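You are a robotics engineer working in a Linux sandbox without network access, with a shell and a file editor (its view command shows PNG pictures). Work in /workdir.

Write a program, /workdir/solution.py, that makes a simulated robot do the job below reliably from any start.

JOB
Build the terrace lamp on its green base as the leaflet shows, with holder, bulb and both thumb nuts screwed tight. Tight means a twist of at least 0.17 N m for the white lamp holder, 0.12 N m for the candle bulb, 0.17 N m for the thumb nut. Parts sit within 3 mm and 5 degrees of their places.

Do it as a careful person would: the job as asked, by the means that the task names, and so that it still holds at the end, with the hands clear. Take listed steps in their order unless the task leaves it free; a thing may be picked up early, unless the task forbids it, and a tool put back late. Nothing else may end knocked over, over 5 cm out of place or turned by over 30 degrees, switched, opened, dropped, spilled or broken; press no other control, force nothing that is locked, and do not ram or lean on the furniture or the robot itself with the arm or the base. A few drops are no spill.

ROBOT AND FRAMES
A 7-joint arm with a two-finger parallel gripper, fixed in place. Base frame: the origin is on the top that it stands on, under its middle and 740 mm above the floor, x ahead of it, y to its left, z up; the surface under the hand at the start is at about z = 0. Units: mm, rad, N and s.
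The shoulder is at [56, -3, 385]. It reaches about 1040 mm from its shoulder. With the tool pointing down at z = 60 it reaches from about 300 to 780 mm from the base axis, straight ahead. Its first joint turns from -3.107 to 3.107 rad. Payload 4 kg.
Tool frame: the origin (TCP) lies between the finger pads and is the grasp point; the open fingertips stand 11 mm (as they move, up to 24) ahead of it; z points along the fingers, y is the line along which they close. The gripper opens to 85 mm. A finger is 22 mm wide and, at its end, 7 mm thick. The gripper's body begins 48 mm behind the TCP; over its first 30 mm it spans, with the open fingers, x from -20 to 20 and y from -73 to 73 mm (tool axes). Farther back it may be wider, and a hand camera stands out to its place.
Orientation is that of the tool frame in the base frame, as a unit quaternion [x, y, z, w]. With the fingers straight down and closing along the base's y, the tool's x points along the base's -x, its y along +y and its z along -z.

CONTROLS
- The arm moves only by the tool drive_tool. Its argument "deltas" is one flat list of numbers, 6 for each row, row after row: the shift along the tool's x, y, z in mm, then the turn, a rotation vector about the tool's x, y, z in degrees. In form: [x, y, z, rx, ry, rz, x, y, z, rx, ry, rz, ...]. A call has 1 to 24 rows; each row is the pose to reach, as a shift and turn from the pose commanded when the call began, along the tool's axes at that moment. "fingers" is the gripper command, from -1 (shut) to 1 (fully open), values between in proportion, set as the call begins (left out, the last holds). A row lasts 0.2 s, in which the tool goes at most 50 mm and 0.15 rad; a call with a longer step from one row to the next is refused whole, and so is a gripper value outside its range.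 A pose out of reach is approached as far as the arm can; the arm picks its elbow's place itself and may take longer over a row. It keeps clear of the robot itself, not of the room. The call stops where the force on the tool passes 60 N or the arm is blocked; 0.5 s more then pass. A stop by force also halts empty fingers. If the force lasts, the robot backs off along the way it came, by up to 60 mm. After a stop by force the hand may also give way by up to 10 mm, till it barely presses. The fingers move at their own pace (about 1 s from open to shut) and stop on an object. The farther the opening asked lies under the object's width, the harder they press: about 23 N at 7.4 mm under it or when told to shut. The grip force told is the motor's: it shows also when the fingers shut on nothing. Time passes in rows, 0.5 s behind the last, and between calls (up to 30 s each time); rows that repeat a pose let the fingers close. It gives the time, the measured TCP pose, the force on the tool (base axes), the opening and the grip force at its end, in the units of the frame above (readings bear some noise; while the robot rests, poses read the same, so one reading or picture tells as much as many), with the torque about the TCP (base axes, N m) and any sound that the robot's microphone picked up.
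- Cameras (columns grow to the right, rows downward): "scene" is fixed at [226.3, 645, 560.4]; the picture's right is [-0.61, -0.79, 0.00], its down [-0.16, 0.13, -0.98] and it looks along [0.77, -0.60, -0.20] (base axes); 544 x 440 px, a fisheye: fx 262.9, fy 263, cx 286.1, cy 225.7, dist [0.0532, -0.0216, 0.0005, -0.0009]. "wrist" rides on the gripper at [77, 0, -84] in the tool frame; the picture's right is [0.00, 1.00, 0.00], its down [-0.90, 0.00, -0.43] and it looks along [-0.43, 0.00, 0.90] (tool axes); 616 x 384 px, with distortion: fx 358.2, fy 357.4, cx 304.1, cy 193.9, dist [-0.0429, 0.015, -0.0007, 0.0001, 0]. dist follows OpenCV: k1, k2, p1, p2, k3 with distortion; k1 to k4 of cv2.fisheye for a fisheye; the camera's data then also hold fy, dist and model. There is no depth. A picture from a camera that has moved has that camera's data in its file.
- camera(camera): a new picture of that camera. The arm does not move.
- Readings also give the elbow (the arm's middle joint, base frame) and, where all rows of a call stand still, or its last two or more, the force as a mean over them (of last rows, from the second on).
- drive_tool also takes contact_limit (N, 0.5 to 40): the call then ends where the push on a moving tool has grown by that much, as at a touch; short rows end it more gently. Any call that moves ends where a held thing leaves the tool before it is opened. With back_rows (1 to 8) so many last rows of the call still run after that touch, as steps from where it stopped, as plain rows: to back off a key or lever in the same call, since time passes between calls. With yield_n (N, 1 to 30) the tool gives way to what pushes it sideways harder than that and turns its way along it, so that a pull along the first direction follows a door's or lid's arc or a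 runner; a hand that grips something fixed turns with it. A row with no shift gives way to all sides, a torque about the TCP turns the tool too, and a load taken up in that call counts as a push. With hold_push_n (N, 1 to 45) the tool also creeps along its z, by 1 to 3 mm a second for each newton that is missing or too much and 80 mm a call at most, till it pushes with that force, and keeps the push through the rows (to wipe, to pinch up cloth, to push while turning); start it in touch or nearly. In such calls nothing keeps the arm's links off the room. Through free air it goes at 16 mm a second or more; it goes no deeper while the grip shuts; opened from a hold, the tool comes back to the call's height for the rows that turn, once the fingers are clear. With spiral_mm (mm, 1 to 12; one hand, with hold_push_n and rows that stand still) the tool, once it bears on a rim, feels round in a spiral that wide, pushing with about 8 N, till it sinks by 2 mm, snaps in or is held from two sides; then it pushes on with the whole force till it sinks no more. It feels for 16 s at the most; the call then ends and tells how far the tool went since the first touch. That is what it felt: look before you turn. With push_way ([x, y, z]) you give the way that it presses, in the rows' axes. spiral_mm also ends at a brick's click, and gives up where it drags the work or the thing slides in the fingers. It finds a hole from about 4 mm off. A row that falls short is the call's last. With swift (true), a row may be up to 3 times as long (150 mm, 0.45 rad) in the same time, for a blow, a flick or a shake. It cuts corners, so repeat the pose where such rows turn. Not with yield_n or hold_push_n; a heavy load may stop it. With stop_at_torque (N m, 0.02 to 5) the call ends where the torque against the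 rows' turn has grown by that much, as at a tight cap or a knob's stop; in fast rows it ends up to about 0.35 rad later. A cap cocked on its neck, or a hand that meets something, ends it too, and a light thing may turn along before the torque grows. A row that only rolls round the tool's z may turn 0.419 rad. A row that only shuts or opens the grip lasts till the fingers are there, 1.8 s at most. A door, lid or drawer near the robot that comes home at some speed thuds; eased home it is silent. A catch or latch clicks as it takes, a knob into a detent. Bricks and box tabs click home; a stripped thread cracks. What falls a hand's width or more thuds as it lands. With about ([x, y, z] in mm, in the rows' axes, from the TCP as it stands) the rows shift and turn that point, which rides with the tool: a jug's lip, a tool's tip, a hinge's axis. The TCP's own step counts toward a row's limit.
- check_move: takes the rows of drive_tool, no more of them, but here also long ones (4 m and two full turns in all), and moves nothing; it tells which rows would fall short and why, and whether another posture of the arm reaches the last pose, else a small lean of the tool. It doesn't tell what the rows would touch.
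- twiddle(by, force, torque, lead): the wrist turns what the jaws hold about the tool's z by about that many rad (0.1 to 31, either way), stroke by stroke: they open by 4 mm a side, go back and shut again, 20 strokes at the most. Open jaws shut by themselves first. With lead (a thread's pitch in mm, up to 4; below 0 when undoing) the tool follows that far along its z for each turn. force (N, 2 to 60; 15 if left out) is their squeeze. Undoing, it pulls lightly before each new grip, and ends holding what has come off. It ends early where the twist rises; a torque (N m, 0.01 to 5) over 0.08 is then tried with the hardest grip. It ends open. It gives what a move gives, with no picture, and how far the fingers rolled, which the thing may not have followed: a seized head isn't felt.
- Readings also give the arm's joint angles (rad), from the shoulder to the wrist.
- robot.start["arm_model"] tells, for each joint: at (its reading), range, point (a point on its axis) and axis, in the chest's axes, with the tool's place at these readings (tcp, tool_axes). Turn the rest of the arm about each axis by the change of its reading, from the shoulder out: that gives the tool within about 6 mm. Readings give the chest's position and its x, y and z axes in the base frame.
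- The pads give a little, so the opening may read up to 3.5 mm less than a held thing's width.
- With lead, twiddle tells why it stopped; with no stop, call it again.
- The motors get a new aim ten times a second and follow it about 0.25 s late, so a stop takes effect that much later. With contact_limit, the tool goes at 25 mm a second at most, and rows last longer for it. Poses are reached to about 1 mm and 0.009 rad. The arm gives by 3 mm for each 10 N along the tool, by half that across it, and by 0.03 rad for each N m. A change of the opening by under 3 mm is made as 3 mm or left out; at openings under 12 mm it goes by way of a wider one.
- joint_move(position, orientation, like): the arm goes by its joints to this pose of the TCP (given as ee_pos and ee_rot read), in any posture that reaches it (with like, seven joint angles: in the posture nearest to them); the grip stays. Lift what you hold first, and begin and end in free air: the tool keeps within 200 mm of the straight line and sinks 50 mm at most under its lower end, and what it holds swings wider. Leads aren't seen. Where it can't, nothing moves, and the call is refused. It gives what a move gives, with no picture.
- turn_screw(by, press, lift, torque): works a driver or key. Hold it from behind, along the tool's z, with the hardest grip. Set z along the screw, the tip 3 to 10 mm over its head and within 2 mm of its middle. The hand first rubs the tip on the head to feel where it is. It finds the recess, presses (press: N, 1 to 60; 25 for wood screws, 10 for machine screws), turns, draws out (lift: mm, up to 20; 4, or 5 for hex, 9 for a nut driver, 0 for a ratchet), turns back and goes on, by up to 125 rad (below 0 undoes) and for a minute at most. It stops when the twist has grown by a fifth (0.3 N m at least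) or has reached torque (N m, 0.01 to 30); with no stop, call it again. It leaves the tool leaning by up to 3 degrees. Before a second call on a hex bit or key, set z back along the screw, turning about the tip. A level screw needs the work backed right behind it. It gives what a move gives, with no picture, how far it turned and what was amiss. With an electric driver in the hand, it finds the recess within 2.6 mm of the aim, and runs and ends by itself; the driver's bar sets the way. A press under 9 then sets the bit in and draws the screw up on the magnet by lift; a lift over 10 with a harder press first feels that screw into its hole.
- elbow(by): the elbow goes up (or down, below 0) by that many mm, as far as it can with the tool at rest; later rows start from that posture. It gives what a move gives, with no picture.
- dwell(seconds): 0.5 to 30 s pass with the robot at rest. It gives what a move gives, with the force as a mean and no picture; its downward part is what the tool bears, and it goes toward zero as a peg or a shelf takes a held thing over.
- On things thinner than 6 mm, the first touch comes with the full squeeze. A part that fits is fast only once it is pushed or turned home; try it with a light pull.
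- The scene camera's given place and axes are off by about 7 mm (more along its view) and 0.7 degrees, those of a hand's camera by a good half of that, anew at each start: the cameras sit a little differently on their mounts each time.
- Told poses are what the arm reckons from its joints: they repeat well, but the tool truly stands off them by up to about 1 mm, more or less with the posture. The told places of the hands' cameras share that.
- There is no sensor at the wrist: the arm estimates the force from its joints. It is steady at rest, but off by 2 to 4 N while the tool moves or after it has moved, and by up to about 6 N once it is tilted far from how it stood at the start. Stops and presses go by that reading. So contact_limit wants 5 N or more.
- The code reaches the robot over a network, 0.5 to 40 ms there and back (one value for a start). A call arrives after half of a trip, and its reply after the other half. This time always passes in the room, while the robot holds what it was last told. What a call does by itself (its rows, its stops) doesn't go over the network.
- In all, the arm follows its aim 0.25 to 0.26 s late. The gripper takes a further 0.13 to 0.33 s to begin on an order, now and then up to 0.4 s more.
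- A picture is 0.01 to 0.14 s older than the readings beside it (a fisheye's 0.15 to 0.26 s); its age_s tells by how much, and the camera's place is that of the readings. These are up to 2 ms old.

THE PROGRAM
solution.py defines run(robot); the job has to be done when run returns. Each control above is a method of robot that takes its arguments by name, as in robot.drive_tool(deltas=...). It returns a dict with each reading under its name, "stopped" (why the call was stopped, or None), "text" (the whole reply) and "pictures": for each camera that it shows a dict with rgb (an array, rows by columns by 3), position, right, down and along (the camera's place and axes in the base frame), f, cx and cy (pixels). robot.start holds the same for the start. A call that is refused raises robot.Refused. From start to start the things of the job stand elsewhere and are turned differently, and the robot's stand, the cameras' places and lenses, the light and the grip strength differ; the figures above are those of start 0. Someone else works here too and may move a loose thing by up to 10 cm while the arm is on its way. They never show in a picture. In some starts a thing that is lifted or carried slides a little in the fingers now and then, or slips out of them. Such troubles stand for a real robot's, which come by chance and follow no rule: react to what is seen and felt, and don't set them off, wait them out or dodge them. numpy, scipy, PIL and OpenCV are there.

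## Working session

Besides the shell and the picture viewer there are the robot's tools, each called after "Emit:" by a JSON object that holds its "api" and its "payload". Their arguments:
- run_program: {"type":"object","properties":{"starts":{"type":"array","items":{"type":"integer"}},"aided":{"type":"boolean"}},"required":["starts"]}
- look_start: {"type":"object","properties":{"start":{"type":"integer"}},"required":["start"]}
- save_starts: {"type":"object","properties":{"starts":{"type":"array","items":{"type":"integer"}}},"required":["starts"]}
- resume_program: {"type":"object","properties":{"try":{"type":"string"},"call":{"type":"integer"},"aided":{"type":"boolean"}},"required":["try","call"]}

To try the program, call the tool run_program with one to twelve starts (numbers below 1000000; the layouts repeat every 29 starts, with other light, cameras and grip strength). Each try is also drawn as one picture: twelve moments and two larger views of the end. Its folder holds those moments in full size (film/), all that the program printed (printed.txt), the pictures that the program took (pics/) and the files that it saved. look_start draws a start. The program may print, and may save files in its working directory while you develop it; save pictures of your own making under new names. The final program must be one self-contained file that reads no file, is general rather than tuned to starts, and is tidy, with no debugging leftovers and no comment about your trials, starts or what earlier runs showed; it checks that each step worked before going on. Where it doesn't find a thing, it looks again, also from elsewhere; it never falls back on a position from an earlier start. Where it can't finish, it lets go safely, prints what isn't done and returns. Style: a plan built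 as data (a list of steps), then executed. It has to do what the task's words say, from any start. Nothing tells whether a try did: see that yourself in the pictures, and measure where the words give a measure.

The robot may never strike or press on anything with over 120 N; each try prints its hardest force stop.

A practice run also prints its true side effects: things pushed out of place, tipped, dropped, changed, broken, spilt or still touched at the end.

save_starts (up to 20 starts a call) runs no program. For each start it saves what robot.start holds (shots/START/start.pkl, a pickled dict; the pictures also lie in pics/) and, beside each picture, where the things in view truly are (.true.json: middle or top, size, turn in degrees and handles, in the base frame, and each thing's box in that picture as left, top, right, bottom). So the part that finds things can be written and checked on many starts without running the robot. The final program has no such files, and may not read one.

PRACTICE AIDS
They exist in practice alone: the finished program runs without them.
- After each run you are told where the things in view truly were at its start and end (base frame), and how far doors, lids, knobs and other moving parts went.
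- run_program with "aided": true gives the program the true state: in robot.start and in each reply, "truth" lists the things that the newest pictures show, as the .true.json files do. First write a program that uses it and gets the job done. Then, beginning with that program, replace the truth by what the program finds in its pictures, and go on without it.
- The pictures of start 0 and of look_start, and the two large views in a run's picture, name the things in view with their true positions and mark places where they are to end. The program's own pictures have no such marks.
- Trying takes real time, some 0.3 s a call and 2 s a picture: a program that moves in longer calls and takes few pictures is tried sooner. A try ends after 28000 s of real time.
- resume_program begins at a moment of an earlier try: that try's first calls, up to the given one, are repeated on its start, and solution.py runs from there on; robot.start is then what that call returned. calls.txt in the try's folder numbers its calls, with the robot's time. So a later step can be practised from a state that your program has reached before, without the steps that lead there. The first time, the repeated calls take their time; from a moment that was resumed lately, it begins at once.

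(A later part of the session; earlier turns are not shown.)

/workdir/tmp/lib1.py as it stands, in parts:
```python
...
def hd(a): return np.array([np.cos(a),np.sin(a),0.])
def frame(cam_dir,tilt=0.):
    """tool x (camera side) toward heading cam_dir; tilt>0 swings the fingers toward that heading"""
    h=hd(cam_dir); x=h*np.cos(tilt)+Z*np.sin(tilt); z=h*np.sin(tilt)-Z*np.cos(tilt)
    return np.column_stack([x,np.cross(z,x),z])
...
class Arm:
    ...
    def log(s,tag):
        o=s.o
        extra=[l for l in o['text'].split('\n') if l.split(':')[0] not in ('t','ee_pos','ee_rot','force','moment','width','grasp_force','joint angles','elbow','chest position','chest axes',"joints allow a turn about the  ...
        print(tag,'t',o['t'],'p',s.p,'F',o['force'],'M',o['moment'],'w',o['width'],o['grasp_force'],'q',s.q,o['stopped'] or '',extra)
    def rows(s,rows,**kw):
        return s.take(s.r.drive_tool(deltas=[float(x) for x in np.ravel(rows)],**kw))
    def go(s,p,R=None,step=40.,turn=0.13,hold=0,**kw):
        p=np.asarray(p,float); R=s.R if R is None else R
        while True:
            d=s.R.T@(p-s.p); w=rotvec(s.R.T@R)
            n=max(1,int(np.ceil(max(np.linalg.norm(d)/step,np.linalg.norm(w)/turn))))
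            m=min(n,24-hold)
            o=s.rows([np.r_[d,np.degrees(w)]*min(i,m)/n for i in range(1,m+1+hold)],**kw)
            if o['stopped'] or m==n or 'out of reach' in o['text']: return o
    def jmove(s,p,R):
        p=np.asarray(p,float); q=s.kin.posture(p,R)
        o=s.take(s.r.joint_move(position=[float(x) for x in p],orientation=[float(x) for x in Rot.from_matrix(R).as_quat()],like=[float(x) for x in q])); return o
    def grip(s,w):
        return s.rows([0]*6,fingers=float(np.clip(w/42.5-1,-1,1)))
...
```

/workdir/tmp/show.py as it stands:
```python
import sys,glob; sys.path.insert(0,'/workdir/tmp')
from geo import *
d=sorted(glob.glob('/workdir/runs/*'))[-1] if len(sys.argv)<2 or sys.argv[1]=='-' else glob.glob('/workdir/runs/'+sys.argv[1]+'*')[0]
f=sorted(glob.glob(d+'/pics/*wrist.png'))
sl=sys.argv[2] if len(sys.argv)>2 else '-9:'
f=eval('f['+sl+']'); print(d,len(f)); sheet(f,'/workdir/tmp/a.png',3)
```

View /workdir/tmp/a.png

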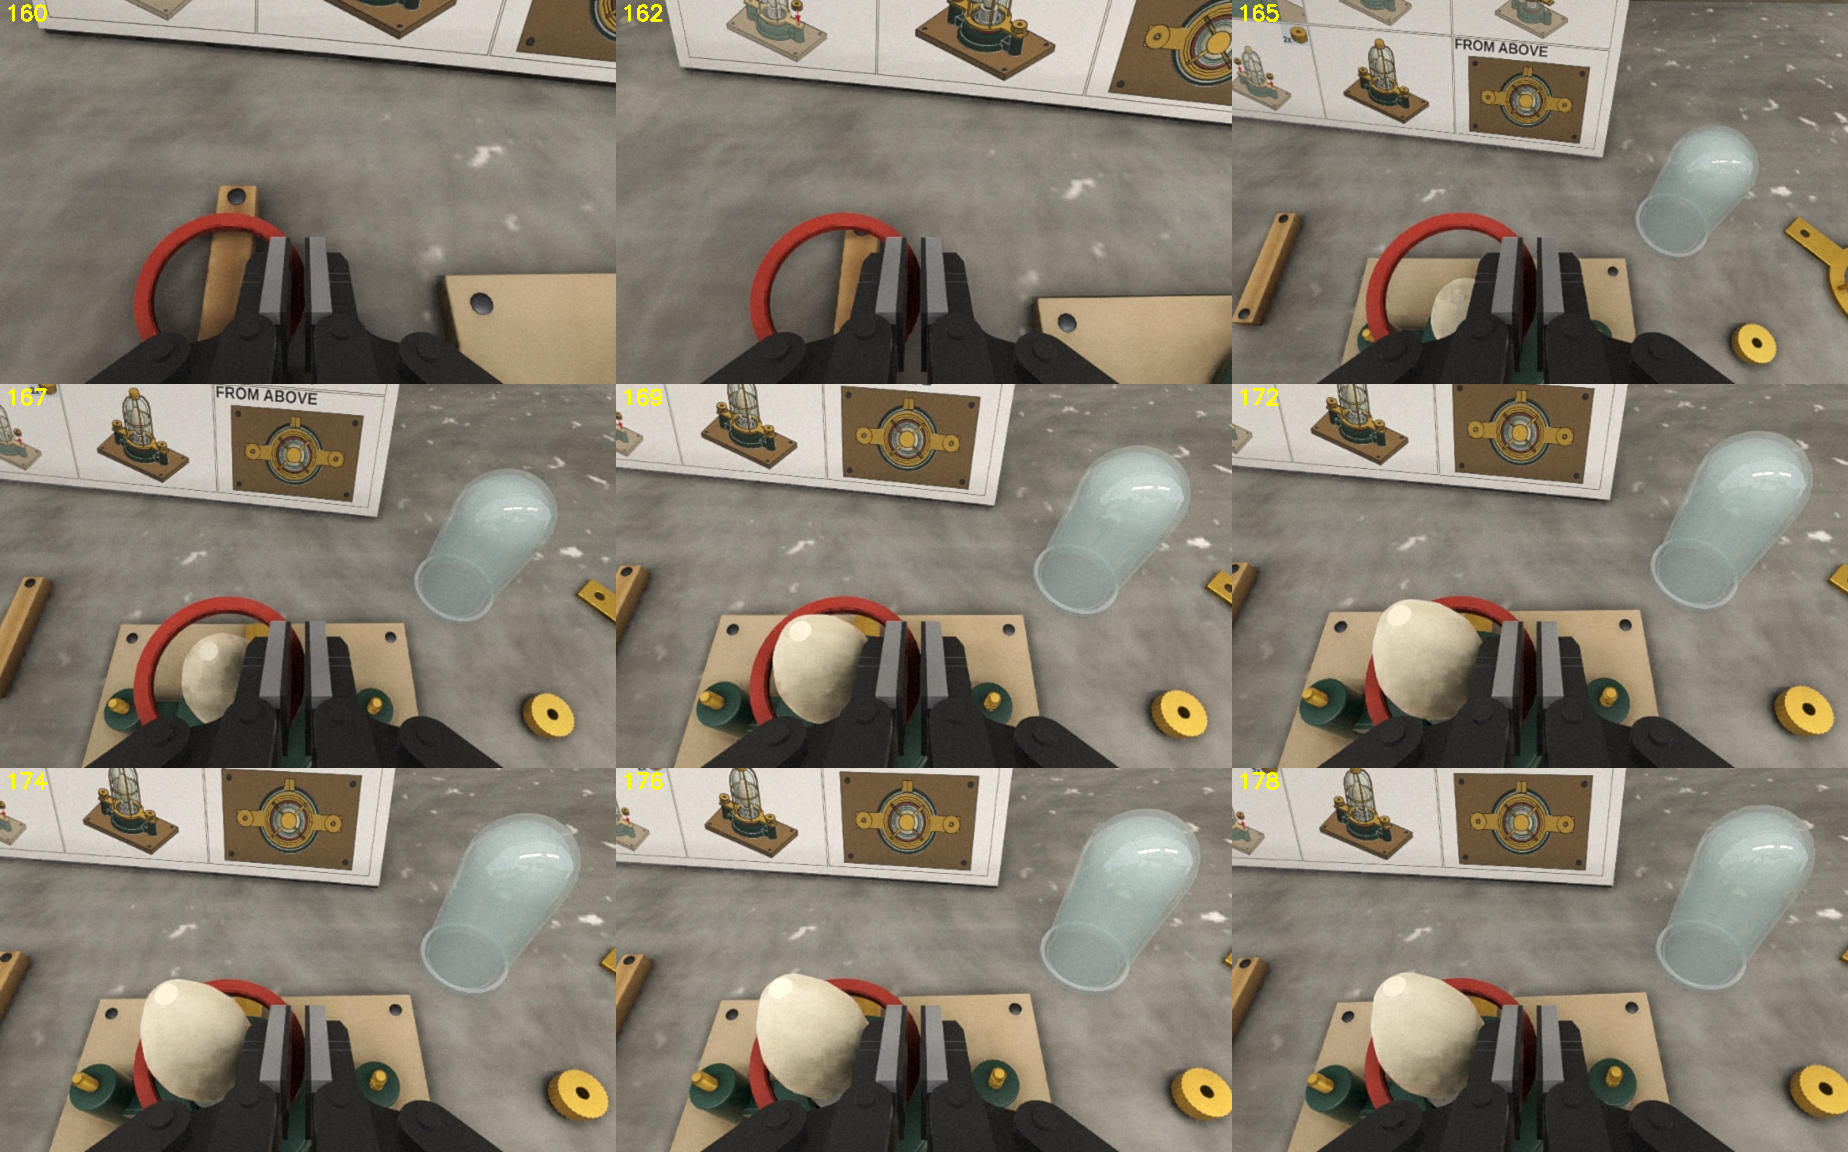

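```bash
cd /workdir; tail -26 runs/019_start0/calls.txt | tr '\n' ';'; cat tmp/lib1.py > solution.py; cat >> solution.py <<'E'

def gt(a):
    o=a.r.camera(camera='wrist')
    t=[t for t in o['truth'] if 'gasket' in t['name']]
    if t: t=t[0]; print('   ring',t['centre'],'rel',np.array(t['centre'])-a.p,t['yaw'],t['tilt'],t['foot_top_z']); return np.array(t['centre'])
    print('   not seen')
def run(robot):
    a=Arm(robot); a.log('start'); c=gt(a); off=a.p-c
    B=np.array([509.8,-220.1,0]); R=a.R; X=np.array([1.,0,0])
    a.go(B+Z*128+off,R,step=6);a.go(B+Z*128+off,R,step=6); a.log('at'); gt(a)
    a.grip(12); a.log('open'); print(a.o['text']); gt(a)
    a.go(a.p+Z*30-30*X); gt(a)
E
```

```text
123 259.2 s drive_tool;124 259.2 s camera;125 259.9 s drive_tool;126 261.5 s drive_tool;127 262.2 s drive_tool;128 263.7 s drive_tool;129 263.7 s camera;130 265.0 s drive_tool;131 265.0 s camera;132 266.1 s drive_tool;133 266.1 s camera;134 267.4 s drive_tool;135 268.9 s drive_tool;136 268.9 s camera;137 270.6 s drive_tool;138 270.6 s camera;139 271.9 s drive_tool;140 271.9 s camera;141 273.0 s drive_tool;142 273.1 s camera;143 274.4 s drive_tool;144 274.4 s camera;145 276.0 s drive_tool;146 276.0 s camera;147 277.7 s drive_tool;148 277.7 s camera;
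```

Emit:
{"api": "resume_program", "payload": {"try": "019_start0", "call": 136, "aided": true}}

```text
start 0: the program ran to its end; ended at 273 s after 8 calls; force stops 0; side effects: none; picture: runs/020_start0/film.png
truly, at the start (base frame, mm): red gasket middle [690.0, -280.0, 15.0], turned 90.0 degrees; lamp glass middle [364.0, -319.0, 56.0], turned -83.0 degrees; brass guard middle [211.0, -258.0, 64.0], turned 129.0 degrees; white lamp holder middle [563.0, -100.0, 16.0], turned -125.0 degrees; candle bulb middle [684.0, -44.0, 18.0], turned -129.0 degrees; thumb nut middle [328.0, -221.0, 7.0], turned -56.0 degrees; thumb nut middle [482.0, -96.0, 7.0], turned -131.0 degrees; leaflet middle [610.0, -515.0, 133.0], turned 172.0 degrees
truly, at the end (base frame, mm): red gasket middle [510.0, -220.0, 39.0], turned 94.0 degrees; lamp glass middle [364.0, -319.0, 56.0], turned -83.0 degrees; brass guard middle [211.0, -258.0, 64.0], turned 129.0 degrees; white lamp holder middle [510.0, -220.0, 52.0], turned -130.0 degrees; candle bulb middle [510.0, -220.0, 92.0], turned 48.0 degrees; thumb nut middle [328.0, -221.0, 7.0], turned -56.0 degrees; thumb nut middle [482.0, -96.0, 7.0], turned -131.0 degrees; leaflet middle [610.0, -515.0, 133.0], turned 172.0 degrees
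start t 268.9 p [ 481.  -207.5  166. ] F [1.6, -1.5, 2.7] M [0.23, 0.16, -0.01] w 5.6 20.7 q [ 0.2   0.94  0.1   1.93  1.24  1.   -2.8 ]  ['taken']
   ring [507.0, -218.0, 150.0] rel [ 26.  -10.5 -16. ] 94.0 3 [146.0, 154.0]
at t 271.1 p [ 483.9 -210.2  144.2] F [-0.5, -1.0, 1.6] M [0.11, -0.1, 0.13] w 5.6 21.1 q [ 0.2   1.    0.11  1.91  1.26  0.98 -2.85]  []
   ring [510.0, -221.0, 128.0] rel [ 26.1 -10.8 -16.2] 94.0 3 [124.0, 133.0]
open t 272.6 p [ 483.8 -210.3  144.2] F [-0.7, -1.4, 2.6] M [0.29, -0.12, 0.21] w 12.0 0.0 q [ 0.2   1.    0.11  1.91  1.26  0.98 -2.85]  ['mean force: [-0.91, -1.28, 2.5]']
t: 272.6
ee_pos: [483.8, -210.3, 144.2]
ee_rot: [0.618, -0.617, 0.345, 0.344]
force: [-0.7, -1.4, 2.6]
mean force: [-0.91, -1.28, 2.5]
moment: [0.29, -0.12, 0.21]
width: 12.0
grasp_force: 0.0
joint angles: [0.199, 0.998, 0.11, 1.911, 1.26, 0.981, -2.845]
elbow: [407.9, 65.1, 611.8]
joints allow a turn about the tool's z of: [2.269, -5.934]
chest position: [-0.2, -0.0, 384.8]
chest axes: [[1.0, 0.0, 0.0], [0.0, 1.0, 0.0], [0.0, 0.0, 1.0]]
   ring [510.0, -220.0, 39.0] rel [  26.2   -9.7 -105.2] 94.0 0 [36.0, 41.0]
   ring [510.0, -220.0, 39.0] rel [  55.9  -10.4 -135.5] 94.0 0 [36.0, 41.0]
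```

```bash
cd /workdir; cut -c1-200 runs/020_start0/printed.txt ; python tmp/show.py 020 -3:
```

```text
start t 268.9 p [ 481.  -207.5  166. ] F [1.6, -1.5, 2.7] M [0.23, 0.16, -0.01] w 5.6 20.7 q [ 0.2   0.94  0.1   1.93  1.24  1.   -2.8 ]  ['taken']
   ring [507.0, -218.0, 150.0] rel [ 26.  -10.5 -16. ] 94.0 3 [146.0, 154.0]
at t 271.1 p [ 483.9 -210.2  144.2] F [-0.5, -1.0, 1.6] M [0.11, -0.1, 0.13] w 5.6 21.1 q [ 0.2   1.    0.11  1.91  1.26  0.98 -2.85]  []
   ring [510.0, -221.0, 128.0] rel [ 26.1 -10.8 -16.2] 94.0 3 [124.0, 133.0]
open t 272.6 p [ 483.8 -210.3  144.2] F [-0.7, -1.4, 2.6] M [0.29, -0.12, 0.21] w 12.0 0.0 q [ 0.2   1.    0.11  1.91  1.26  0.98 -2.85]  ['mean force: [-0.91, -1.28, 2.5]']
t: 272.6
ee_pos: [483.8, -210.3, 144.2]
ee_rot: [0.618, -0.617, 0.345, 0.344]
force: [-0.7, -1.4, 2.6]
mean force: [-0.91, -1.28, 2.5]
moment: [0.29, -0.12, 0.21]
width: 12.0
grasp_force: 0.0
joint angles: [0.199, 0.998, 0.11, 1.911, 1.26, 0.981, -2.845]
elbow: [407.9, 65.1, 611.8]
joints allow a turn about the tool's z of: [2.269, -5.934]
chest position: [-0.2, -0.0, 384.8]
chest axes: [[1.0, 0.0, 0.0], [0.0, 1.0, 0.0], [0.0, 0.0, 1.0]]
   ring [510.0, -220.0, 39.0] rel [  26.2   -9.7 -105.2] 94.0 0 [36.0, 41.0]
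   ring [510.0, -220.0, 39.0] rel [  55.9  -10.4 -135.5] 94.0 0 [36.0, 41.0]
/workdir/runs/020_start0 3
```

View /workdir/tmp/a.png

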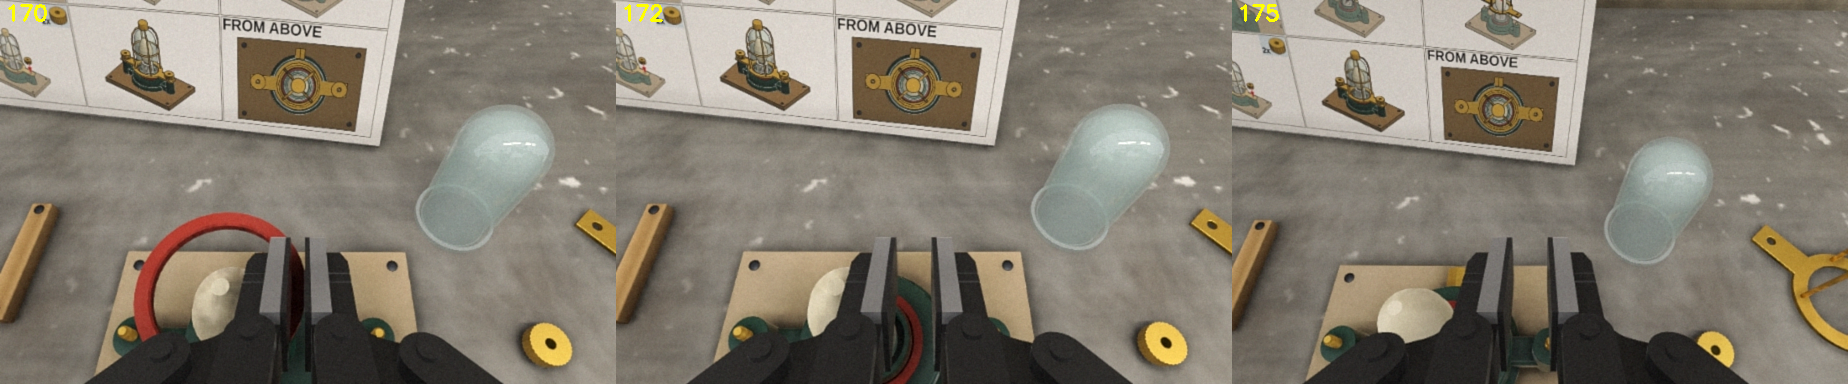

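```bash
cd /workdir; cat > tmp/mk.sh <<'E'
cat tmp/lib1.py > solution.py; cat >> solution.py <<EE

def gt(a):
    o=a.r.camera(camera='wrist')
    t=[t for t in o['truth'] if 'gasket' in t['name']]
    if t: t=t[0]; print('   ring',t['centre'],t['tilt'],t['foot_top_z']); return np.array(t['centre'])
    print('   not seen')
def run(robot):
    a=Arm(robot); off=np.array([-26.1,10.6,16.1])
    B=np.array([509.8,-220.1,0]); R=a.R; X=np.array([1.,0,0])
    P=B+[$1]+off
    a.go(P,R,step=6);a.go(P,R,step=6); print('ring at',a.p-off-B,a.o['force'])
    a.grip(12); print(a.p-off-B,a.o['force'],a.o.get('sound')); gt(a)
    a.go(a.p+Z*30-30*X)
EE
E
sh tmp/mk.sh "-3,0,112"
```

```text
(no output)
```

Emit:
{"api": "resume_program", "payload": {"try": "019_start0", "call": 136, "aided": true}}

```text
start 0: the program ran to its end; ended at 274 s after 5 calls; force stops 0; side effects: none; picture: runs/021_start0/film.png
truly, at the start (base frame, mm): red gasket middle [690.0, -280.0, 15.0], turned 90.0 degrees; lamp glass middle [364.0, -319.0, 56.0], turned -83.0 degrees; brass guard middle [211.0, -258.0, 64.0], turned 129.0 degrees; white lamp holder middle [563.0, -100.0, 16.0], turned -125.0 degrees; candle bulb middle [684.0, -44.0, 18.0], turned -129.0 degrees; thumb nut middle [328.0, -221.0, 7.0], turned -56.0 degrees; thumb nut middle [482.0, -96.0, 7.0], turned -131.0 degrees; leaflet middle [610.0, -515.0, 133.0], turned 172.0 degrees
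truly, at the end (base frame, mm): red gasket middle [510.0, -221.0, 39.0], turned 90.0 degrees; lamp glass middle [364.0, -319.0, 56.0], turned -83.0 degrees; brass guard middle [211.0, -258.0, 64.0], turned 129.0 degrees; white lamp holder middle [510.0, -220.0, 52.0], turned -130.0 degrees; candle bulb middle [510.0, -220.0, 92.0], turned 48.0 degrees; thumb nut middle [328.0, -221.0, 7.0], turned -56.0 degrees; thumb nut middle [482.0, -96.0, 7.0], turned -131.0 degrees; leaflet middle [610.0, -515.0, 133.0], turned 172.0 degrees
ring at [ -2.7   0.6 112. ] [-0.9, -1.5, 5.7]
[ -3.6   0.7 112.5] [-3.2, 3.1, 4.4] None
   ring [510.0, -221.0, 39.0] 0 [36.0, 41.0]
```

```bash
cd /workdir; sh tmp/mk.sh "0,3,120"
```

```text
(no output)
```

Emit:
{"api": "resume_program", "payload": {"try": "019_start0", "call": 136, "aided": true}}

```text
start 0: the program ran to its end; ended at 274 s after 5 calls; force stops 0; side effects: none; picture: runs/022_start0/film.png
truly, at the start (base frame, mm): red gasket middle [690.0, -280.0, 15.0], turned 90.0 degrees; lamp glass middle [364.0, -319.0, 56.0], turned -83.0 degrees; brass guard middle [211.0, -258.0, 64.0], turned 129.0 degrees; white lamp holder middle [563.0, -100.0, 16.0], turned -125.0 degrees; candle bulb middle [684.0, -44.0, 18.0], turned -129.0 degrees; thumb nut middle [328.0, -221.0, 7.0], turned -56.0 degrees; thumb nut middle [482.0, -96.0, 7.0], turned -131.0 degrees; leaflet middle [610.0, -515.0, 133.0], turned 172.0 degrees
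truly, at the end (base frame, mm): red gasket middle [511.0, -220.0, 39.0], turned 93.0 degrees; lamp glass middle [364.0, -319.0, 56.0], turned -83.0 degrees; brass guard middle [211.0, -258.0, 64.0], turned 129.0 degrees; white lamp holder middle [510.0, -220.0, 52.0], turned -130.0 degrees; candle bulb middle [510.0, -220.0, 92.0], turned 48.0 degrees; thumb nut middle [328.0, -221.0, 7.0], turned -56.0 degrees; thumb nut middle [482.0, -96.0, 7.0], turned -131.0 degrees; leaflet middle [610.0, -515.0, 133.0], turned 172.0 degrees
ring at [ -0.1   2.7 120.9] [-0.9, -1.7, 1.7]
[ -0.8   2.7 120.9] [-2.6, -1.1, 2.1] None
   ring [511.0, -220.0, 39.0] 0 [36.0, 41.0]
```

```bash
cd /workdir; sh tmp/mk.sh "-5,0,106"
```

```text
(no output)
```

Emit:
{"api": "resume_program", "payload": {"try": "019_start0", "call": 136, "aided": true}}

```text
start 0: the program ran to its end; ended at 274 s after 5 calls; force stops 0; side effects: none; picture: runs/023_start0/film.png
truly, at the start (base frame, mm): red gasket middle [690.0, -280.0, 15.0], turned 90.0 degrees; lamp glass middle [364.0, -319.0, 56.0], turned -83.0 degrees; brass guard middle [211.0, -258.0, 64.0], turned 129.0 degrees; white lamp holder middle [563.0, -100.0, 16.0], turned -125.0 degrees; candle bulb middle [684.0, -44.0, 18.0], turned -129.0 degrees; thumb nut middle [328.0, -221.0, 7.0], turned -56.0 degrees; thumb nut middle [482.0, -96.0, 7.0], turned -131.0 degrees; leaflet middle [610.0, -515.0, 133.0], turned 172.0 degrees
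truly, at the end (base frame, mm): red gasket middle [510.0, -220.0, 39.0], turned 91.0 degrees; lamp glass middle [364.0, -319.0, 56.0], turned -83.0 degrees; brass guard middle [211.0, -258.0, 64.0], turned 129.0 degrees; white lamp holder middle [510.0, -220.0, 52.0], turned -130.0 degrees; candle bulb middle [510.0, -220.0, 92.0], turned 48.0 degrees; thumb nut middle [328.0, -221.0, 7.0], turned -56.0 degrees; thumb nut middle [482.0, -96.0, 7.0], turned -131.0 degrees; leaflet middle [610.0, -515.0, 133.0], turned 172.0 degrees
ring at [ -5.5   0.3 105.9] [0.4, -0.1, 1.5]
[ -6.7   0.3 105.9] [-3.2, -0.6, 4.5] None
   ring [510.0, -220.0, 39.0] 0 [36.0, 41.0]
```

```bash
cd /workdir; sh tmp/mk.sh "0,-4.5,122"
```

```text
(no output)
```

Emit:
{"api": "resume_program", "payload": {"try": "019_start0", "call": 136, "aided": true}}

```text
start 0: the program ran to its end; ended at 273 s after 5 calls; force stops 0; side effects: none; picture: runs/024_start0/film.png
truly, at the start (base frame, mm): red gasket middle [690.0, -280.0, 15.0], turned 90.0 degrees; lamp glass middle [364.0, -319.0, 56.0], turned -83.0 degrees; brass guard middle [211.0, -258.0, 64.0], turned 129.0 degrees; white lamp holder middle [563.0, -100.0, 16.0], turned -125.0 degrees; candle bulb middle [684.0, -44.0, 18.0], turned -129.0 degrees; thumb nut middle [328.0, -221.0, 7.0], turned -56.0 degrees; thumb nut middle [482.0, -96.0, 7.0], turned -131.0 degrees; leaflet middle [610.0, -515.0, 133.0], turned 172.0 degrees
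truly, at the end (base frame, mm): red gasket middle [510.0, -220.0, 39.0], turned 95.0 degrees; lamp glass middle [364.0, -319.0, 56.0], turned -83.0 degrees; brass guard middle [211.0, -258.0, 64.0], turned 129.0 degrees; white lamp holder middle [510.0, -220.0, 52.0], turned -130.0 degrees; candle bulb middle [510.0, -220.0, 92.0], turned 48.0 degrees; thumb nut middle [328.0, -221.0, 7.0], turned -56.0 degrees; thumb nut middle [482.0, -96.0, 7.0], turned -131.0 degrees; leaflet middle [610.0, -515.0, 133.0], turned 172.0 degrees
ring at [  0.3  -4.2 121.8] [0.6, -1.2, 3.0]
[ -0.9  -4.3 122.2] [-2.6, 0.5, 4.3] None
   ring [510.0, -220.0, 39.0] 0 [36.0, 41.0]
```

```bash
cd /workdir; tail -2 runs/020_start0/calls.txt; cat tmp/lib1.py > solution.py; cat >> solution.py <<'E'

def gt(a,name):
    o=a.r.camera(camera='wrist')
    t=[t for t in o['truth'] if name in t['name']]
    for u in t: print('   ',name,u['centre'],u['yaw'],u['tilt'],u['foot_top_z'])
def run(robot):
    a=Arm(robot); B=np.array([509.8,-220.1,0])
    a.go(a.p+Z*90); a.grip(85)
    G=np.array([364.,-319,0]); R=frame(np.radians(0),0)
    a.go(G+Z*230,R); a.go(G+Z*150,R); gt(a,'glass'); a.go(G+Z*70,R,step=15); a.log('at')
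    a.grip(0); a.log('grip'); gt(a,'glass')
    a.go(G+Z*225,R,step=25); gt(a,'glass'); a.go(B+Z*225,R,step=30);a.go(B+Z*220,R); gt(a,'glass')
    a.go(B+Z*135,R,step=10); a.log('down'); gt(a,'glass')
    a.go(B+Z*104,R,step=3,contact_limit=6); a.log('down'); gt(a,'glass')
    a.grip(75); gt(a,'glass'); a.go(B+Z*230,R)
    G=np.array([211.,-258,0]); R=frame(np.radians(129-180),0)
    a.go(G+Z*230,R); a.grip(50); gt(a,'guard'); a.go(G+Z*138,R,step=15); a.log('at')
    a.grip(0); a.log('grip'); gt(a,'guard')
    a.go(G+Z*305,R,step=25); gt(a,'guard'); R=frame(0,0); a.go(B+Z*305,R,step=30); a.go(B+Z*300,R); gt(a,'guard')
    a.go(B+Z*205,R,step=5,contact_limit=8); a.log('down'); gt(a,'guard')
    a.go(B+Z*178,R,step=3,contact_limit=6); a.log('down'); gt(a,'guard')
    a.grip(50); gt(a,'guard'); a.go(B+Z*260,R);gt(a,'guard')
E
```

```text
143 273.5 s drive_tool
144 273.5 s camera
```

Emit:
{"api": "resume_program", "payload": {"try": "020_start0", "call": 144, "aided": true}}

```text
start 0: the program ran to its end; ended at 318 s after 39 calls; force stops 0; side effects: none; picture: runs/025_start0/film.png
truly, at the start (base frame, mm): red gasket middle [690.0, -280.0, 15.0], turned 90.0 degrees; lamp glass middle [364.0, -319.0, 56.0], turned -83.0 degrees; brass guard middle [211.0, -258.0, 64.0], turned 129.0 degrees; white lamp holder middle [563.0, -100.0, 16.0], turned -125.0 degrees; candle bulb middle [684.0, -44.0, 18.0], turned -129.0 degrees; thumb nut middle [328.0, -221.0, 7.0], turned -56.0 degrees; thumb nut middle [482.0, -96.0, 7.0], turned -131.0 degrees; leaflet middle [610.0, -515.0, 133.0], turned 172.0 degrees
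truly, at the end (base frame, mm): red gasket middle [510.0, -220.0, 39.0], turned 94.0 degrees; lamp glass middle [510.0, -221.0, 97.0], turned -82.0 degrees; brass guard middle [510.0, -220.0, 110.0], turned -179.0 degrees; white lamp holder middle [510.0, -220.0, 52.0], turned -130.0 degrees; candle bulb middle [510.0, -220.0, 92.0], turned 48.0 degrees; thumb nut middle [328.0, -221.0, 7.0], turned -56.0 degrees; thumb nut middle [482.0, -96.0, 7.0], turned -131.0 degrees; leaflet middle [610.0, -515.0, 133.0], turned 172.0 degrees
-0.3, -0.25, 0.24] w 85.1 0.1 q [-1.25  0.98 -0.68  1.86  0.99  0.68 -0.05]  []
grip t 285.2 p [ 364.2 -319.9   70.8] F [0.0, 2.0, 0.0] M [-0.55, 0.05, 0.12] w 54.4 22.6 q [-1.25  0.98 -0.68  1.87  0.99  0.67 -0.05]  ['mean force: [-0.17, 1.7, 0.36]']
    glass [364.0, -320.0, 56.0] -83.0 0 [0.0, 111.0]
    glass [364.0, -319.0, 211.0] -83.0 0 [155.0, 266.0]
    glass [510.0, -221.0, 206.0] -82.0 0 [150.0, 262.0]
down t 291.9 p [ 509.  -219.9  134. ] F [-0.1, 1.3, -0.4] M [-0.31, 0.06, 0.24] w 54.4 22.2 q [-0.91  0.96 -0.79  1.63  0.81  0.92 -0.18]  []
    glass [509.0, -220.0, 119.0] -82.0 1 [63.0, 175.0]
down t 294.6 p [ 510.  -220.2  111.9] F [-0.3, 0.5, 1.0] M [-0.24, 0.12, 0.07] w 54.4 22.5 q [-0.89  0.99 -0.75  1.64  0.84  0.87 -0.21] stopped in row 11: the force on the tool changed by as much as was asked; the commanded pose now lies on the row's line, as far along as the tool got ["stopped in row 11: the force on the tool changed by as much as was asked; the commanded pose now lies on the row's line, as far along as the tool got"]
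    glass [510.0, -221.0, 97.0] -82.0 0 [41.0, 153.0]
    glass [510.0, -221.0, 97.0] -82.0 0 [41.0, 152.0]
    guard [211.0, -258.0, 64.0] 129.0 0 [0.0, 127.0]
at t 302.3 p [ 211.6 -257.6  138.3] F [-0.7, 0.7, -0.7] M [-0.32, -0.26, 0.23] w 49.9 0.1 q [-1.41  0.59 -0.49  2.31  0.73  0.39 -0.59]  []
grip t 303.6 p [ 211.5 -257.7  138.6] F [-1.4, 0.6, 0.2] M [-0.31, -0.3, 0.23] w 23.7 23.2 q [-1.41  0.59 -0.49  2.31  0.73  0.39 -0.59]  ['mean force: [-1.06, 0.37, -0.14]']
    guard [211.0, -258.0, 64.0] 129.0 0 [0.0, 127.0]
    guard [211.0, -257.0, 228.0] 130.0 0 [164.0, 291.0]
    guard [510.0, -220.0, 223.0] -179.0 0 [159.0, 286.0]
down t 313.4 p [ 510.2 -220.3  205.4] F [0.6, 1.6, -1.6] M [-0.27, 0.19, 0.34] w 23.7 22.6 q [-0.95  0.86 -0.89  1.58  0.74  1.07 -0.14]  []
    guard [510.0, -221.0, 128.0] -179.0 0 [64.0, 192.0]
down t 315.8 p [ 510.2 -220.   187.1] F [0.0, 1.8, 1.0] M [-0.42, 0.05, 0.26] w 23.7 23.0 q [-0.95  0.88 -0.87  1.6   0.76  1.02 -0.15] stopped in row 9: the force on the tool changed by as much as was asked; the commanded pose now lies on the row's line, as far along as the tool got ["stopped in row 9: the force on the tool changed by as much as was asked; the commanded pose now lies on the row's line, as far along as the tool got"]
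    guard [510.0, -220.0, 110.0] -179.0 0 [46.0, 174.0]
    guard [510.0, -220.0, 110.0] -179.0 0 [46.0, 173.0]
    guard [510.0, -220.0, 110.0] -179.0 0 [46.0, 173.0]
```

```bash
cd /workdir; cut -c1-300 runs/025_start0/printed.txt ; python tmp/show.py 025 -15:
```

```text
    glass [364.0, -319.0, 56.0] -83.0 0 [0.0, 111.0]
at t 283.4 p [ 364.2 -319.4   69.9] F [-0.9, 0.8, 1.6] M [-0.3, -0.25, 0.24] w 85.1 0.1 q [-1.25  0.98 -0.68  1.86  0.99  0.68 -0.05]  []
grip t 285.2 p [ 364.2 -319.9   70.8] F [0.0, 2.0, 0.0] M [-0.55, 0.05, 0.12] w 54.4 22.6 q [-1.25  0.98 -0.68  1.87  0.99  0.67 -0.05]  ['mean force: [-0.17, 1.7, 0.36]']
    glass [364.0, -320.0, 56.0] -83.0 0 [0.0, 111.0]
    glass [364.0, -319.0, 211.0] -83.0 0 [155.0, 266.0]
    glass [510.0, -221.0, 206.0] -82.0 0 [150.0, 262.0]
down t 291.9 p [ 509.  -219.9  134. ] F [-0.1, 1.3, -0.4] M [-0.31, 0.06, 0.24] w 54.4 22.2 q [-0.91  0.96 -0.79  1.63  0.81  0.92 -0.18]  []
    glass [509.0, -220.0, 119.0] -82.0 1 [63.0, 175.0]
down t 294.6 p [ 510.  -220.2  111.9] F [-0.3, 0.5, 1.0] M [-0.24, 0.12, 0.07] w 54.4 22.5 q [-0.89  0.99 -0.75  1.64  0.84  0.87 -0.21] stopped in row 11: the force on the tool changed by as much as was asked; the commanded pose now lies on the row's line, as far along as the tool got ["stopped in 
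    glass [510.0, -221.0, 97.0] -82.0 0 [41.0, 153.0]
    glass [510.0, -221.0, 97.0] -82.0 0 [41.0, 152.0]
    guard [211.0, -258.0, 64.0] 129.0 0 [0.0, 127.0]
at t 302.3 p [ 211.6 -257.6  138.3] F [-0.7, 0.7, -0.7] M [-0.32, -0.26, 0.23] w 49.9 0.1 q [-1.41  0.59 -0.49  2.31  0.73  0.39 -0.59]  []
grip t 303.6 p [ 211.5 -257.7  138.6] F [-1.4, 0.6, 0.2] M [-0.31, -0.3, 0.23] w 23.7 23.2 q [-1.41  0.59 -0.49  2.31  0.73  0.39 -0.59]  ['mean force: [-1.06, 0.37, -0.14]']
    guard [211.0, -258.0, 64.0] 129.0 0 [0.0, 127.0]
    guard [211.0, -257.0, 228.0] 130.0 0 [164.0, 291.0]
    guard [510.0, -220.0, 223.0] -179.0 0 [159.0, 286.0]
down t 313.4 p [ 510.2 -220.3  205.4] F [0.6, 1.6, -1.6] M [-0.27, 0.19, 0.34] w 23.7 22.6 q [-0.95  0.86 -0.89  1.58  0.74  1.07 -0.14]  []
    guard [510.0, -221.0, 128.0] -179.0 0 [64.0, 192.0]
down t 315.8 p [ 510.2 -220.   187.1] F [0.0, 1.8, 1.0] M [-0.42, 0.05, 0.26] w 23.7 23.0 q [-0.95  0.88 -0.87  1.6   0.76  1.02 -0.15] stopped in row 9: the force on the tool changed by as much as was asked; the commanded pose now lies on the row's line, as far along as the tool got ["stopped in ro
    guard [510.0, -220.0, 110.0] -179.0 0 [46.0, 174.0]
    guard [510.0, -220.0, 110.0] -179.0 0 [46.0, 173.0]
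    guard [510.0, -220.0, 110.0] -179.0 0 [46.0, 173.0]
/workdir/runs/025_start0 15
```

View /workdir/tmp/a.png

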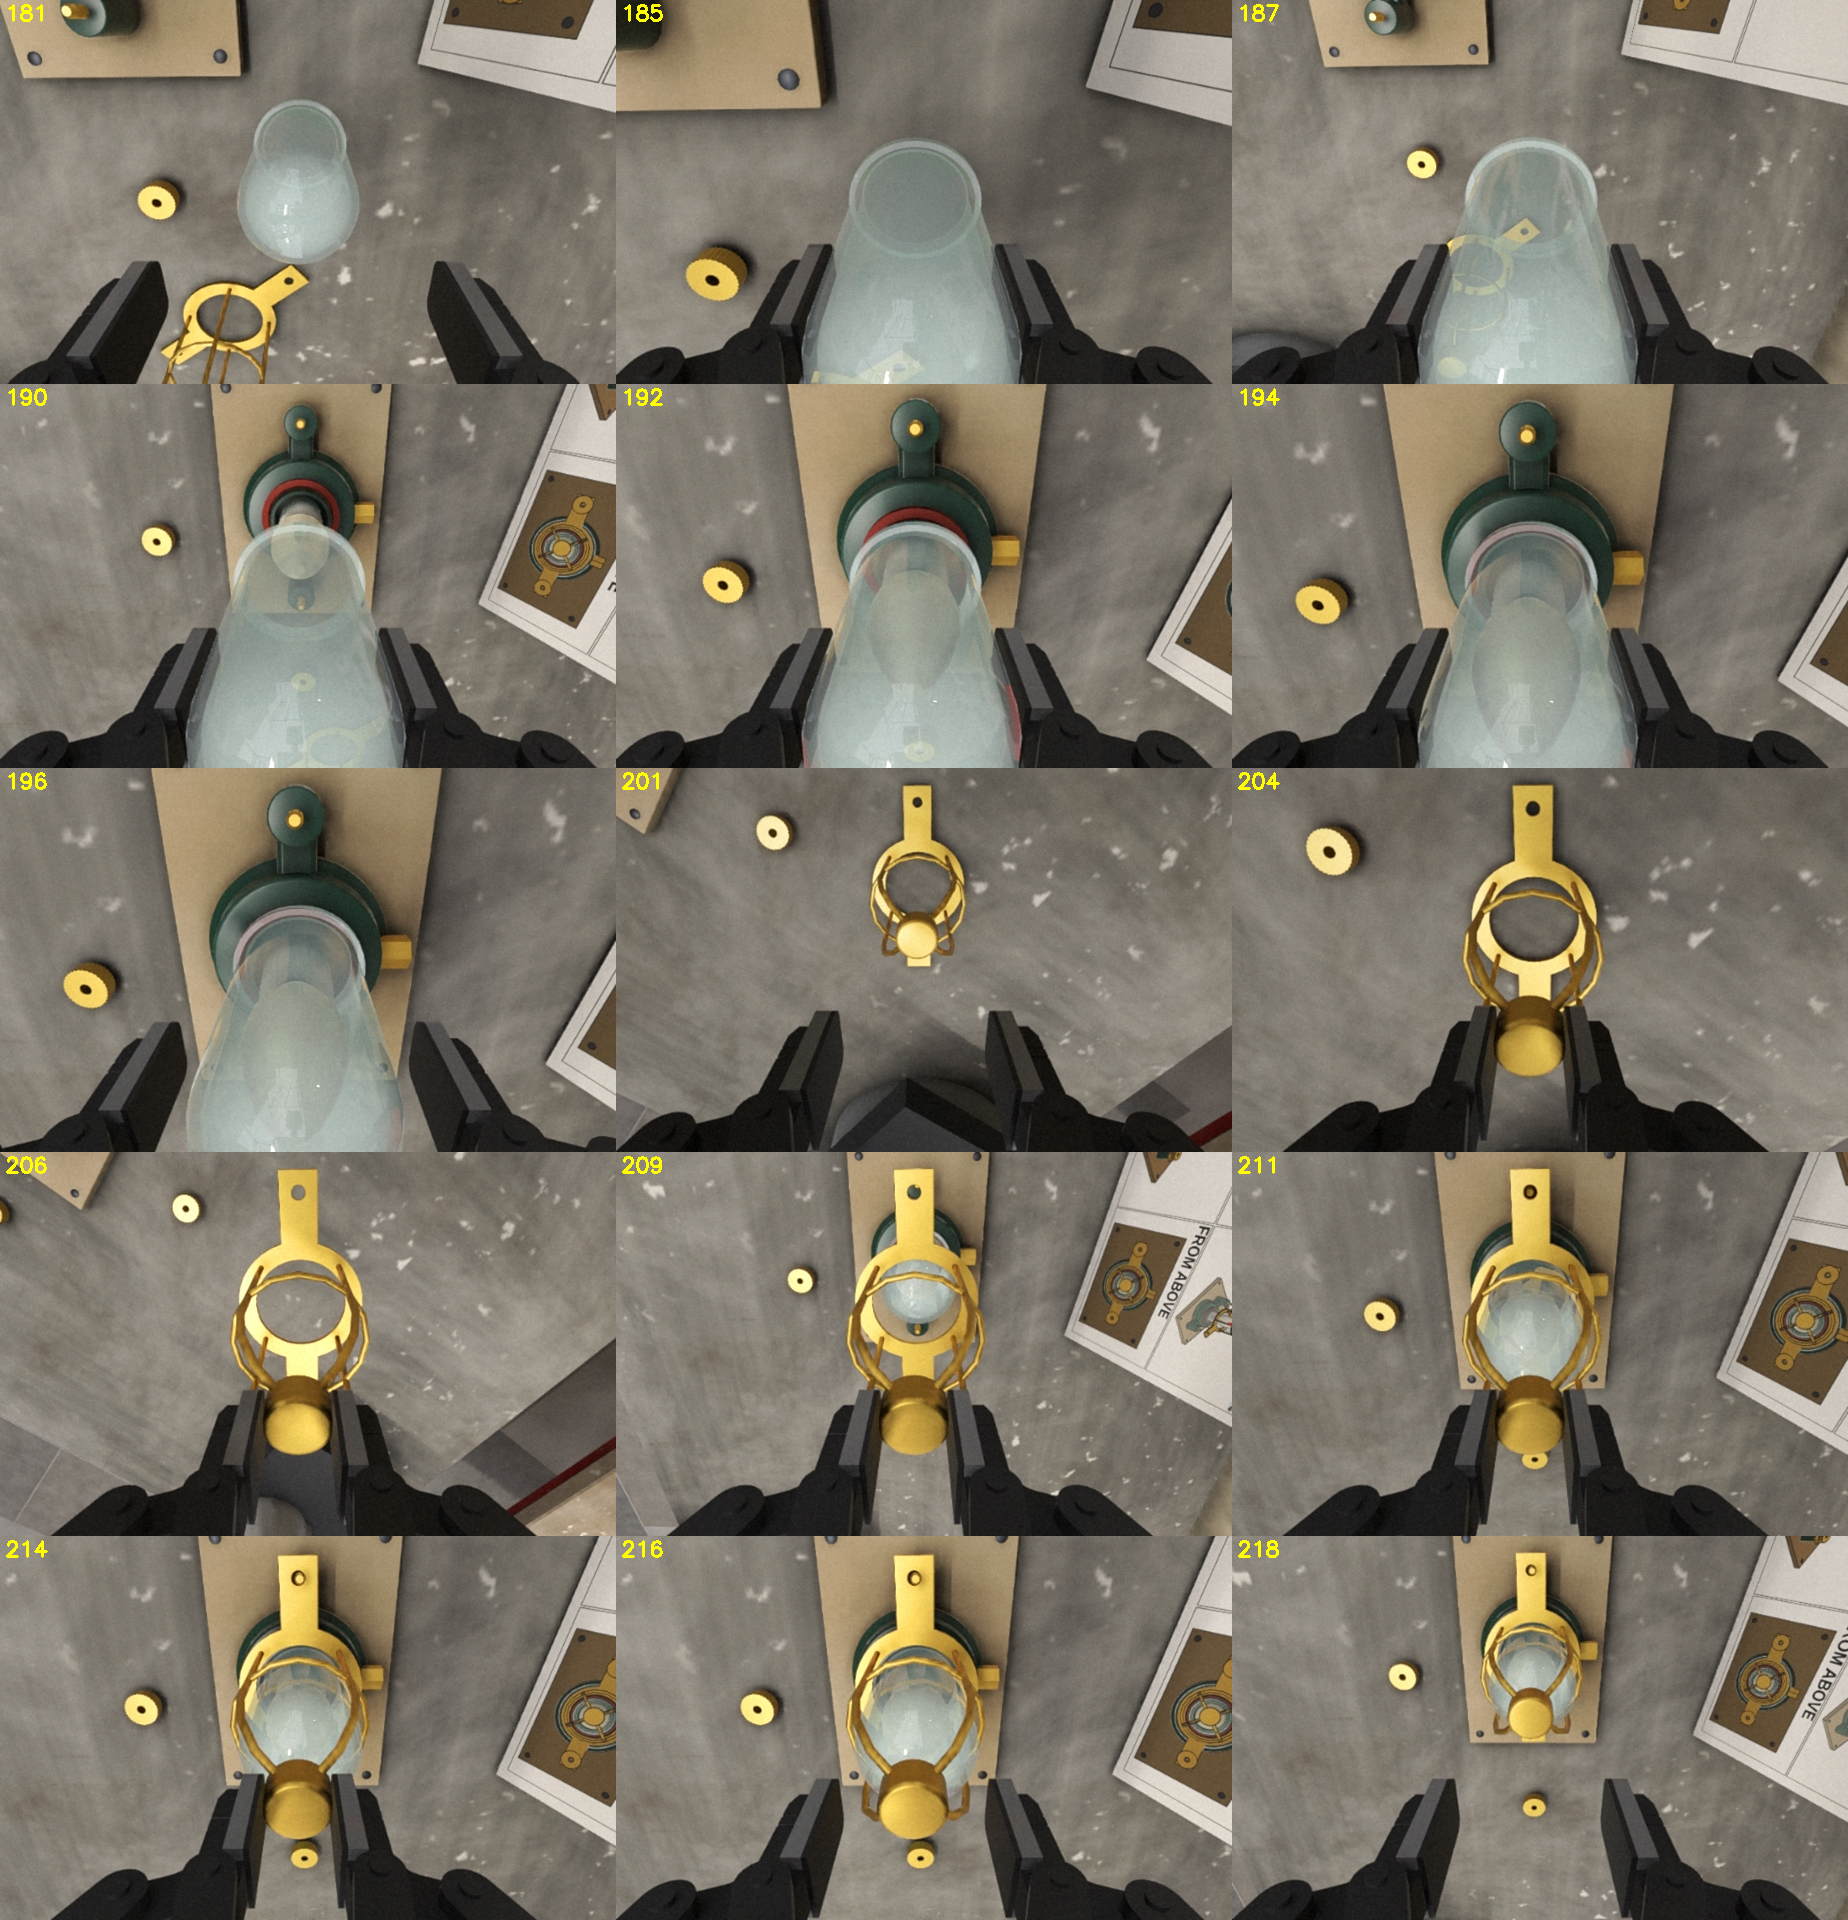

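```bash
cd /workdir; tail -1 runs/025_start0/calls.txt; cat tmp/lib1.py > solution.py; cat >> solution.py <<'E'

def gt(a,name,near):
    o=a.r.camera(camera='wrist')
    t=[t for t in o['truth'] if name in t['name'] and np.linalg.norm(np.array(t['centre'])-near)<60]
    for u in t: print('   ',name,u['centre'],u['yaw'],u['tilt'],u['foot_top_z'])
def swing(a,piv,ang,dz=0,step=8.,**kw):
    n=int(np.ceil(abs(ang)/step)); ax=a.R.T@Z
    return a.rows([np.r_[ax*dz*i/n,ax*ang*i/n] for i in range(1,n+1)],about=[float(x) for x in piv],**kw)
def run(robot):
    a=Arm(robot); B=np.array([509.8,-220.1,0]); S=B-[66,0,0]
    th=np.radians(20); R=frame(0,th); h=hd(0)
    corner=R@[-11,0,24]; off=-corner+Z*2.5-7*h      # TCP from nut bottom centre
    piv=-R.T@off
    G=np.array([482.,-96,0]); a.grip(45); a.jmove(G+Z*230,R); a.log('j')
    a.go(G+Z*60+off,R); gt(a,'nut',a.p); a.go(G+Z*15+off,R,step=15); a.go(G+off,R,step=5); a.log('at')
    a.grip(0); a.log('grip'); gt(a,'nut',a.p); off=a.p-G
    a.go(G+Z*130+off,R,step=25); gt(a,'nut',a.p); a.go(S+Z*130+off-40*h,R,step=30); a.go(S+Z*90+off,R,step=10); a.go(S+Z*66+off,R,step=10); a.go(S+Z*66+off,R);a.log('over'); gt(a,'nut',a.p)
    a.go(S+Z*48+off,R,step=2,contact_limit=6); a.log('down'); print(a.p-off-S); gt(a,'nut',a.p)
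    swing(a,piv,-45,-.12); a.log('sw'); gt(a,'nut',a.p)
    for k in range(4):
        a.grip(33); a.log('open'); swing(a,piv,90); a.log('back'); a.grip(0); a.log('shut'); swing(a,piv,-90,-.25); a.log('sw'); gt(a,'nut',a.p)
E
```

```text
183 318.0 s camera
```

Emit:
{"api": "resume_program", "payload": {"try": "025_start0", "call": 183, "aided": true}}

```text
start 0: the program ran to its end; ended at 374 s after 39 calls; force stops 0; side effects: wl nut1 is still touched; picture: runs/026_start0/film.png
truly, at the start (base frame, mm): red gasket middle [690.0, -280.0, 15.0], turned 90.0 degrees; lamp glass middle [364.0, -319.0, 56.0], turned -83.0 degrees; brass guard middle [211.0, -258.0, 64.0], turned 129.0 degrees; white lamp holder middle [563.0, -100.0, 16.0], turned -125.0 degrees; candle bulb middle [684.0, -44.0, 18.0], turned -129.0 degrees; thumb nut middle [328.0, -221.0, 7.0], turned -56.0 degrees; thumb nut middle [482.0, -96.0, 7.0], turned -131.0 degrees; leaflet middle [610.0, -515.0, 133.0], turned 172.0 degrees
truly, at the end (base frame, mm): red gasket middle [510.0, -220.0, 39.0], turned 94.0 degrees; lamp glass middle [510.0, -221.0, 97.0], turned -82.0 degrees; brass guard middle [510.0, -221.0, 110.0], turned -180.0 degrees; white lamp holder middle [510.0, -220.0, 52.0], turned -130.0 degrees; candle bulb middle [510.0, -220.0, 92.0], turned 48.0 degrees; thumb nut middle [328.0, -221.0, 7.0], turned -56.0 degrees; thumb nut middle [444.0, -220.0, 62.0], turned -157.0 degrees; leaflet middle [610.0, -515.0, 133.0], turned 172.0 degrees
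0.0, 0.5, 0.3] M [-0.29, 0.05, 0.12] w 32.8 0.0 q [-1.15  0.94 -0.55  1.92  0.21  0.39  1.38]  []
shut t 346.0 p [ 439.5 -224.    85.6] F [-3.2, 2.1, 2.7] M [-0.45, 0.02, -0.03] w 24.8 22.8 q [-1.15  0.93 -0.55  1.91  0.21  0.39  1.38]  ['mean force: [-0.91, 1.88, 0.33]']
sw t 349.0 p [ 439.3 -215.8   85.1] F [-3.6, 1.2, 4.3] M [-0.11, -0.03, 0.11] w 24.8 23.6 q [-0.53  0.78 -0.13  2.24 -0.77 -0.29  0.45]  []
    nut [444.0, -220.0, 63.0] 97.0 0 [56.0, 70.0]
open t 350.6 p [ 439.3 -215.9   85.2] F [-1.2, -0.7, 1.2] M [-0.15, -0.03, 0.1] w 32.8 0.1 q [-0.53  0.78 -0.13  2.24 -0.76 -0.29  0.45]  ['mean force: [-1.27, -0.38, 0.95]']
back t 353.4 p [ 440.  -223.9   84.2] F [-1.2, 2.3, 1.2] M [-0.61, -0.12, 0.03] w 32.8 0.0 q [-1.18  0.95 -0.59  1.92  0.31  0.39  1.3 ]  []
shut t 354.6 p [ 439.7 -223.5   84.1] F [-2.3, 1.6, 0.3] M [-0.29, -0.19, 0.06] w 24.8 22.5 q [-1.18  0.95 -0.59  1.92  0.31  0.39  1.29]  ['mean force: [-1.69, 1.46, 0.47]']
sw t 357.5 p [ 439.6 -215.6   83.8] F [-2.6, 1.4, 3.0] M [0.06, -0.04, 0.14] w 24.8 23.0 q [-0.52  0.78 -0.12  2.24 -0.74 -0.29  0.42]  []
    nut [444.0, -220.0, 63.0] 8.0 0 [56.0, 70.0]
open t 358.9 p [ 440.3 -216.5   83.8] F [0.3, -0.6, 1.2] M [-0.26, 0.04, 0.14] w 32.8 0.1 q [-0.52  0.78 -0.11  2.24 -0.74 -0.29  0.42]  ['mean force: [-0.51, -0.3, 1.63]']
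back t 361.8 p [ 439.6 -224.4   84. ] F [-0.6, 0.4, -0.9] M [-0.1, -0.18, 0.12] w 32.8 0.0 q [-1.18  0.95 -0.59  1.92  0.29  0.38  1.32]  []
shut t 362.9 p [ 439.3 -224.2   84. ] F [-1.6, 1.5, -1.2] M [-0.07, -0.18, 0.1] w 24.8 23.0 q [-1.18  0.95 -0.59  1.92  0.29  0.39  1.32]  ['mean force: [-0.99, 1.12, -1.13]']
sw t 365.8 p [ 439.6 -215.7   83.8] F [-3.3, 1.2, 0.8] M [0.12, -0.26, 0.3] w 24.3 22.2 q [-0.5   0.78 -0.1   2.24 -0.72 -0.3   0.38]  []
    nut [444.0, -220.0, 63.0] -79.0 0 [56.0, 70.0]
open t 366.9 p [ 440.5 -216.5   83.7] F [-1.1, -0.7, 1.2] M [-0.01, -0.1, 0.25] w 33.6 0.1 q [-0.5   0.78 -0.09  2.24 -0.72 -0.29  0.39]  ['mean force: [-1.79, -0.16, 0.98]']
back t 369.8 p [ 440.  -224.9   84.2] F [0.4, 0.6, -1.3] M [-0.36, -0.06, 0.06] w 33.6 0.1 q [-1.2   0.96 -0.61  1.92  0.32  0.39  1.3 ]  []
shut t 371.1 p [ 439.2 -223.8   84. ] F [-0.6, 2.3, 0.2] M [-0.35, 0.05, 0.2] w 24.3 23.1 q [-1.2   0.96 -0.61  1.92  0.32  0.39  1.3 ]  ['mean force: [-0.2, 1.59, -0.22]']
sw t 374.0 p [ 439.6 -215.8   83.5] F [-1.3, 2.0, 1.2] M [0.05, -0.08, 0.2] w 23.2 22.7 q [-0.51  0.79 -0.12  2.25 -0.7  -0.32  0.37]  []
    nut [444.0, -220.0, 62.0] -157.0 0 [55.0, 69.0]
```

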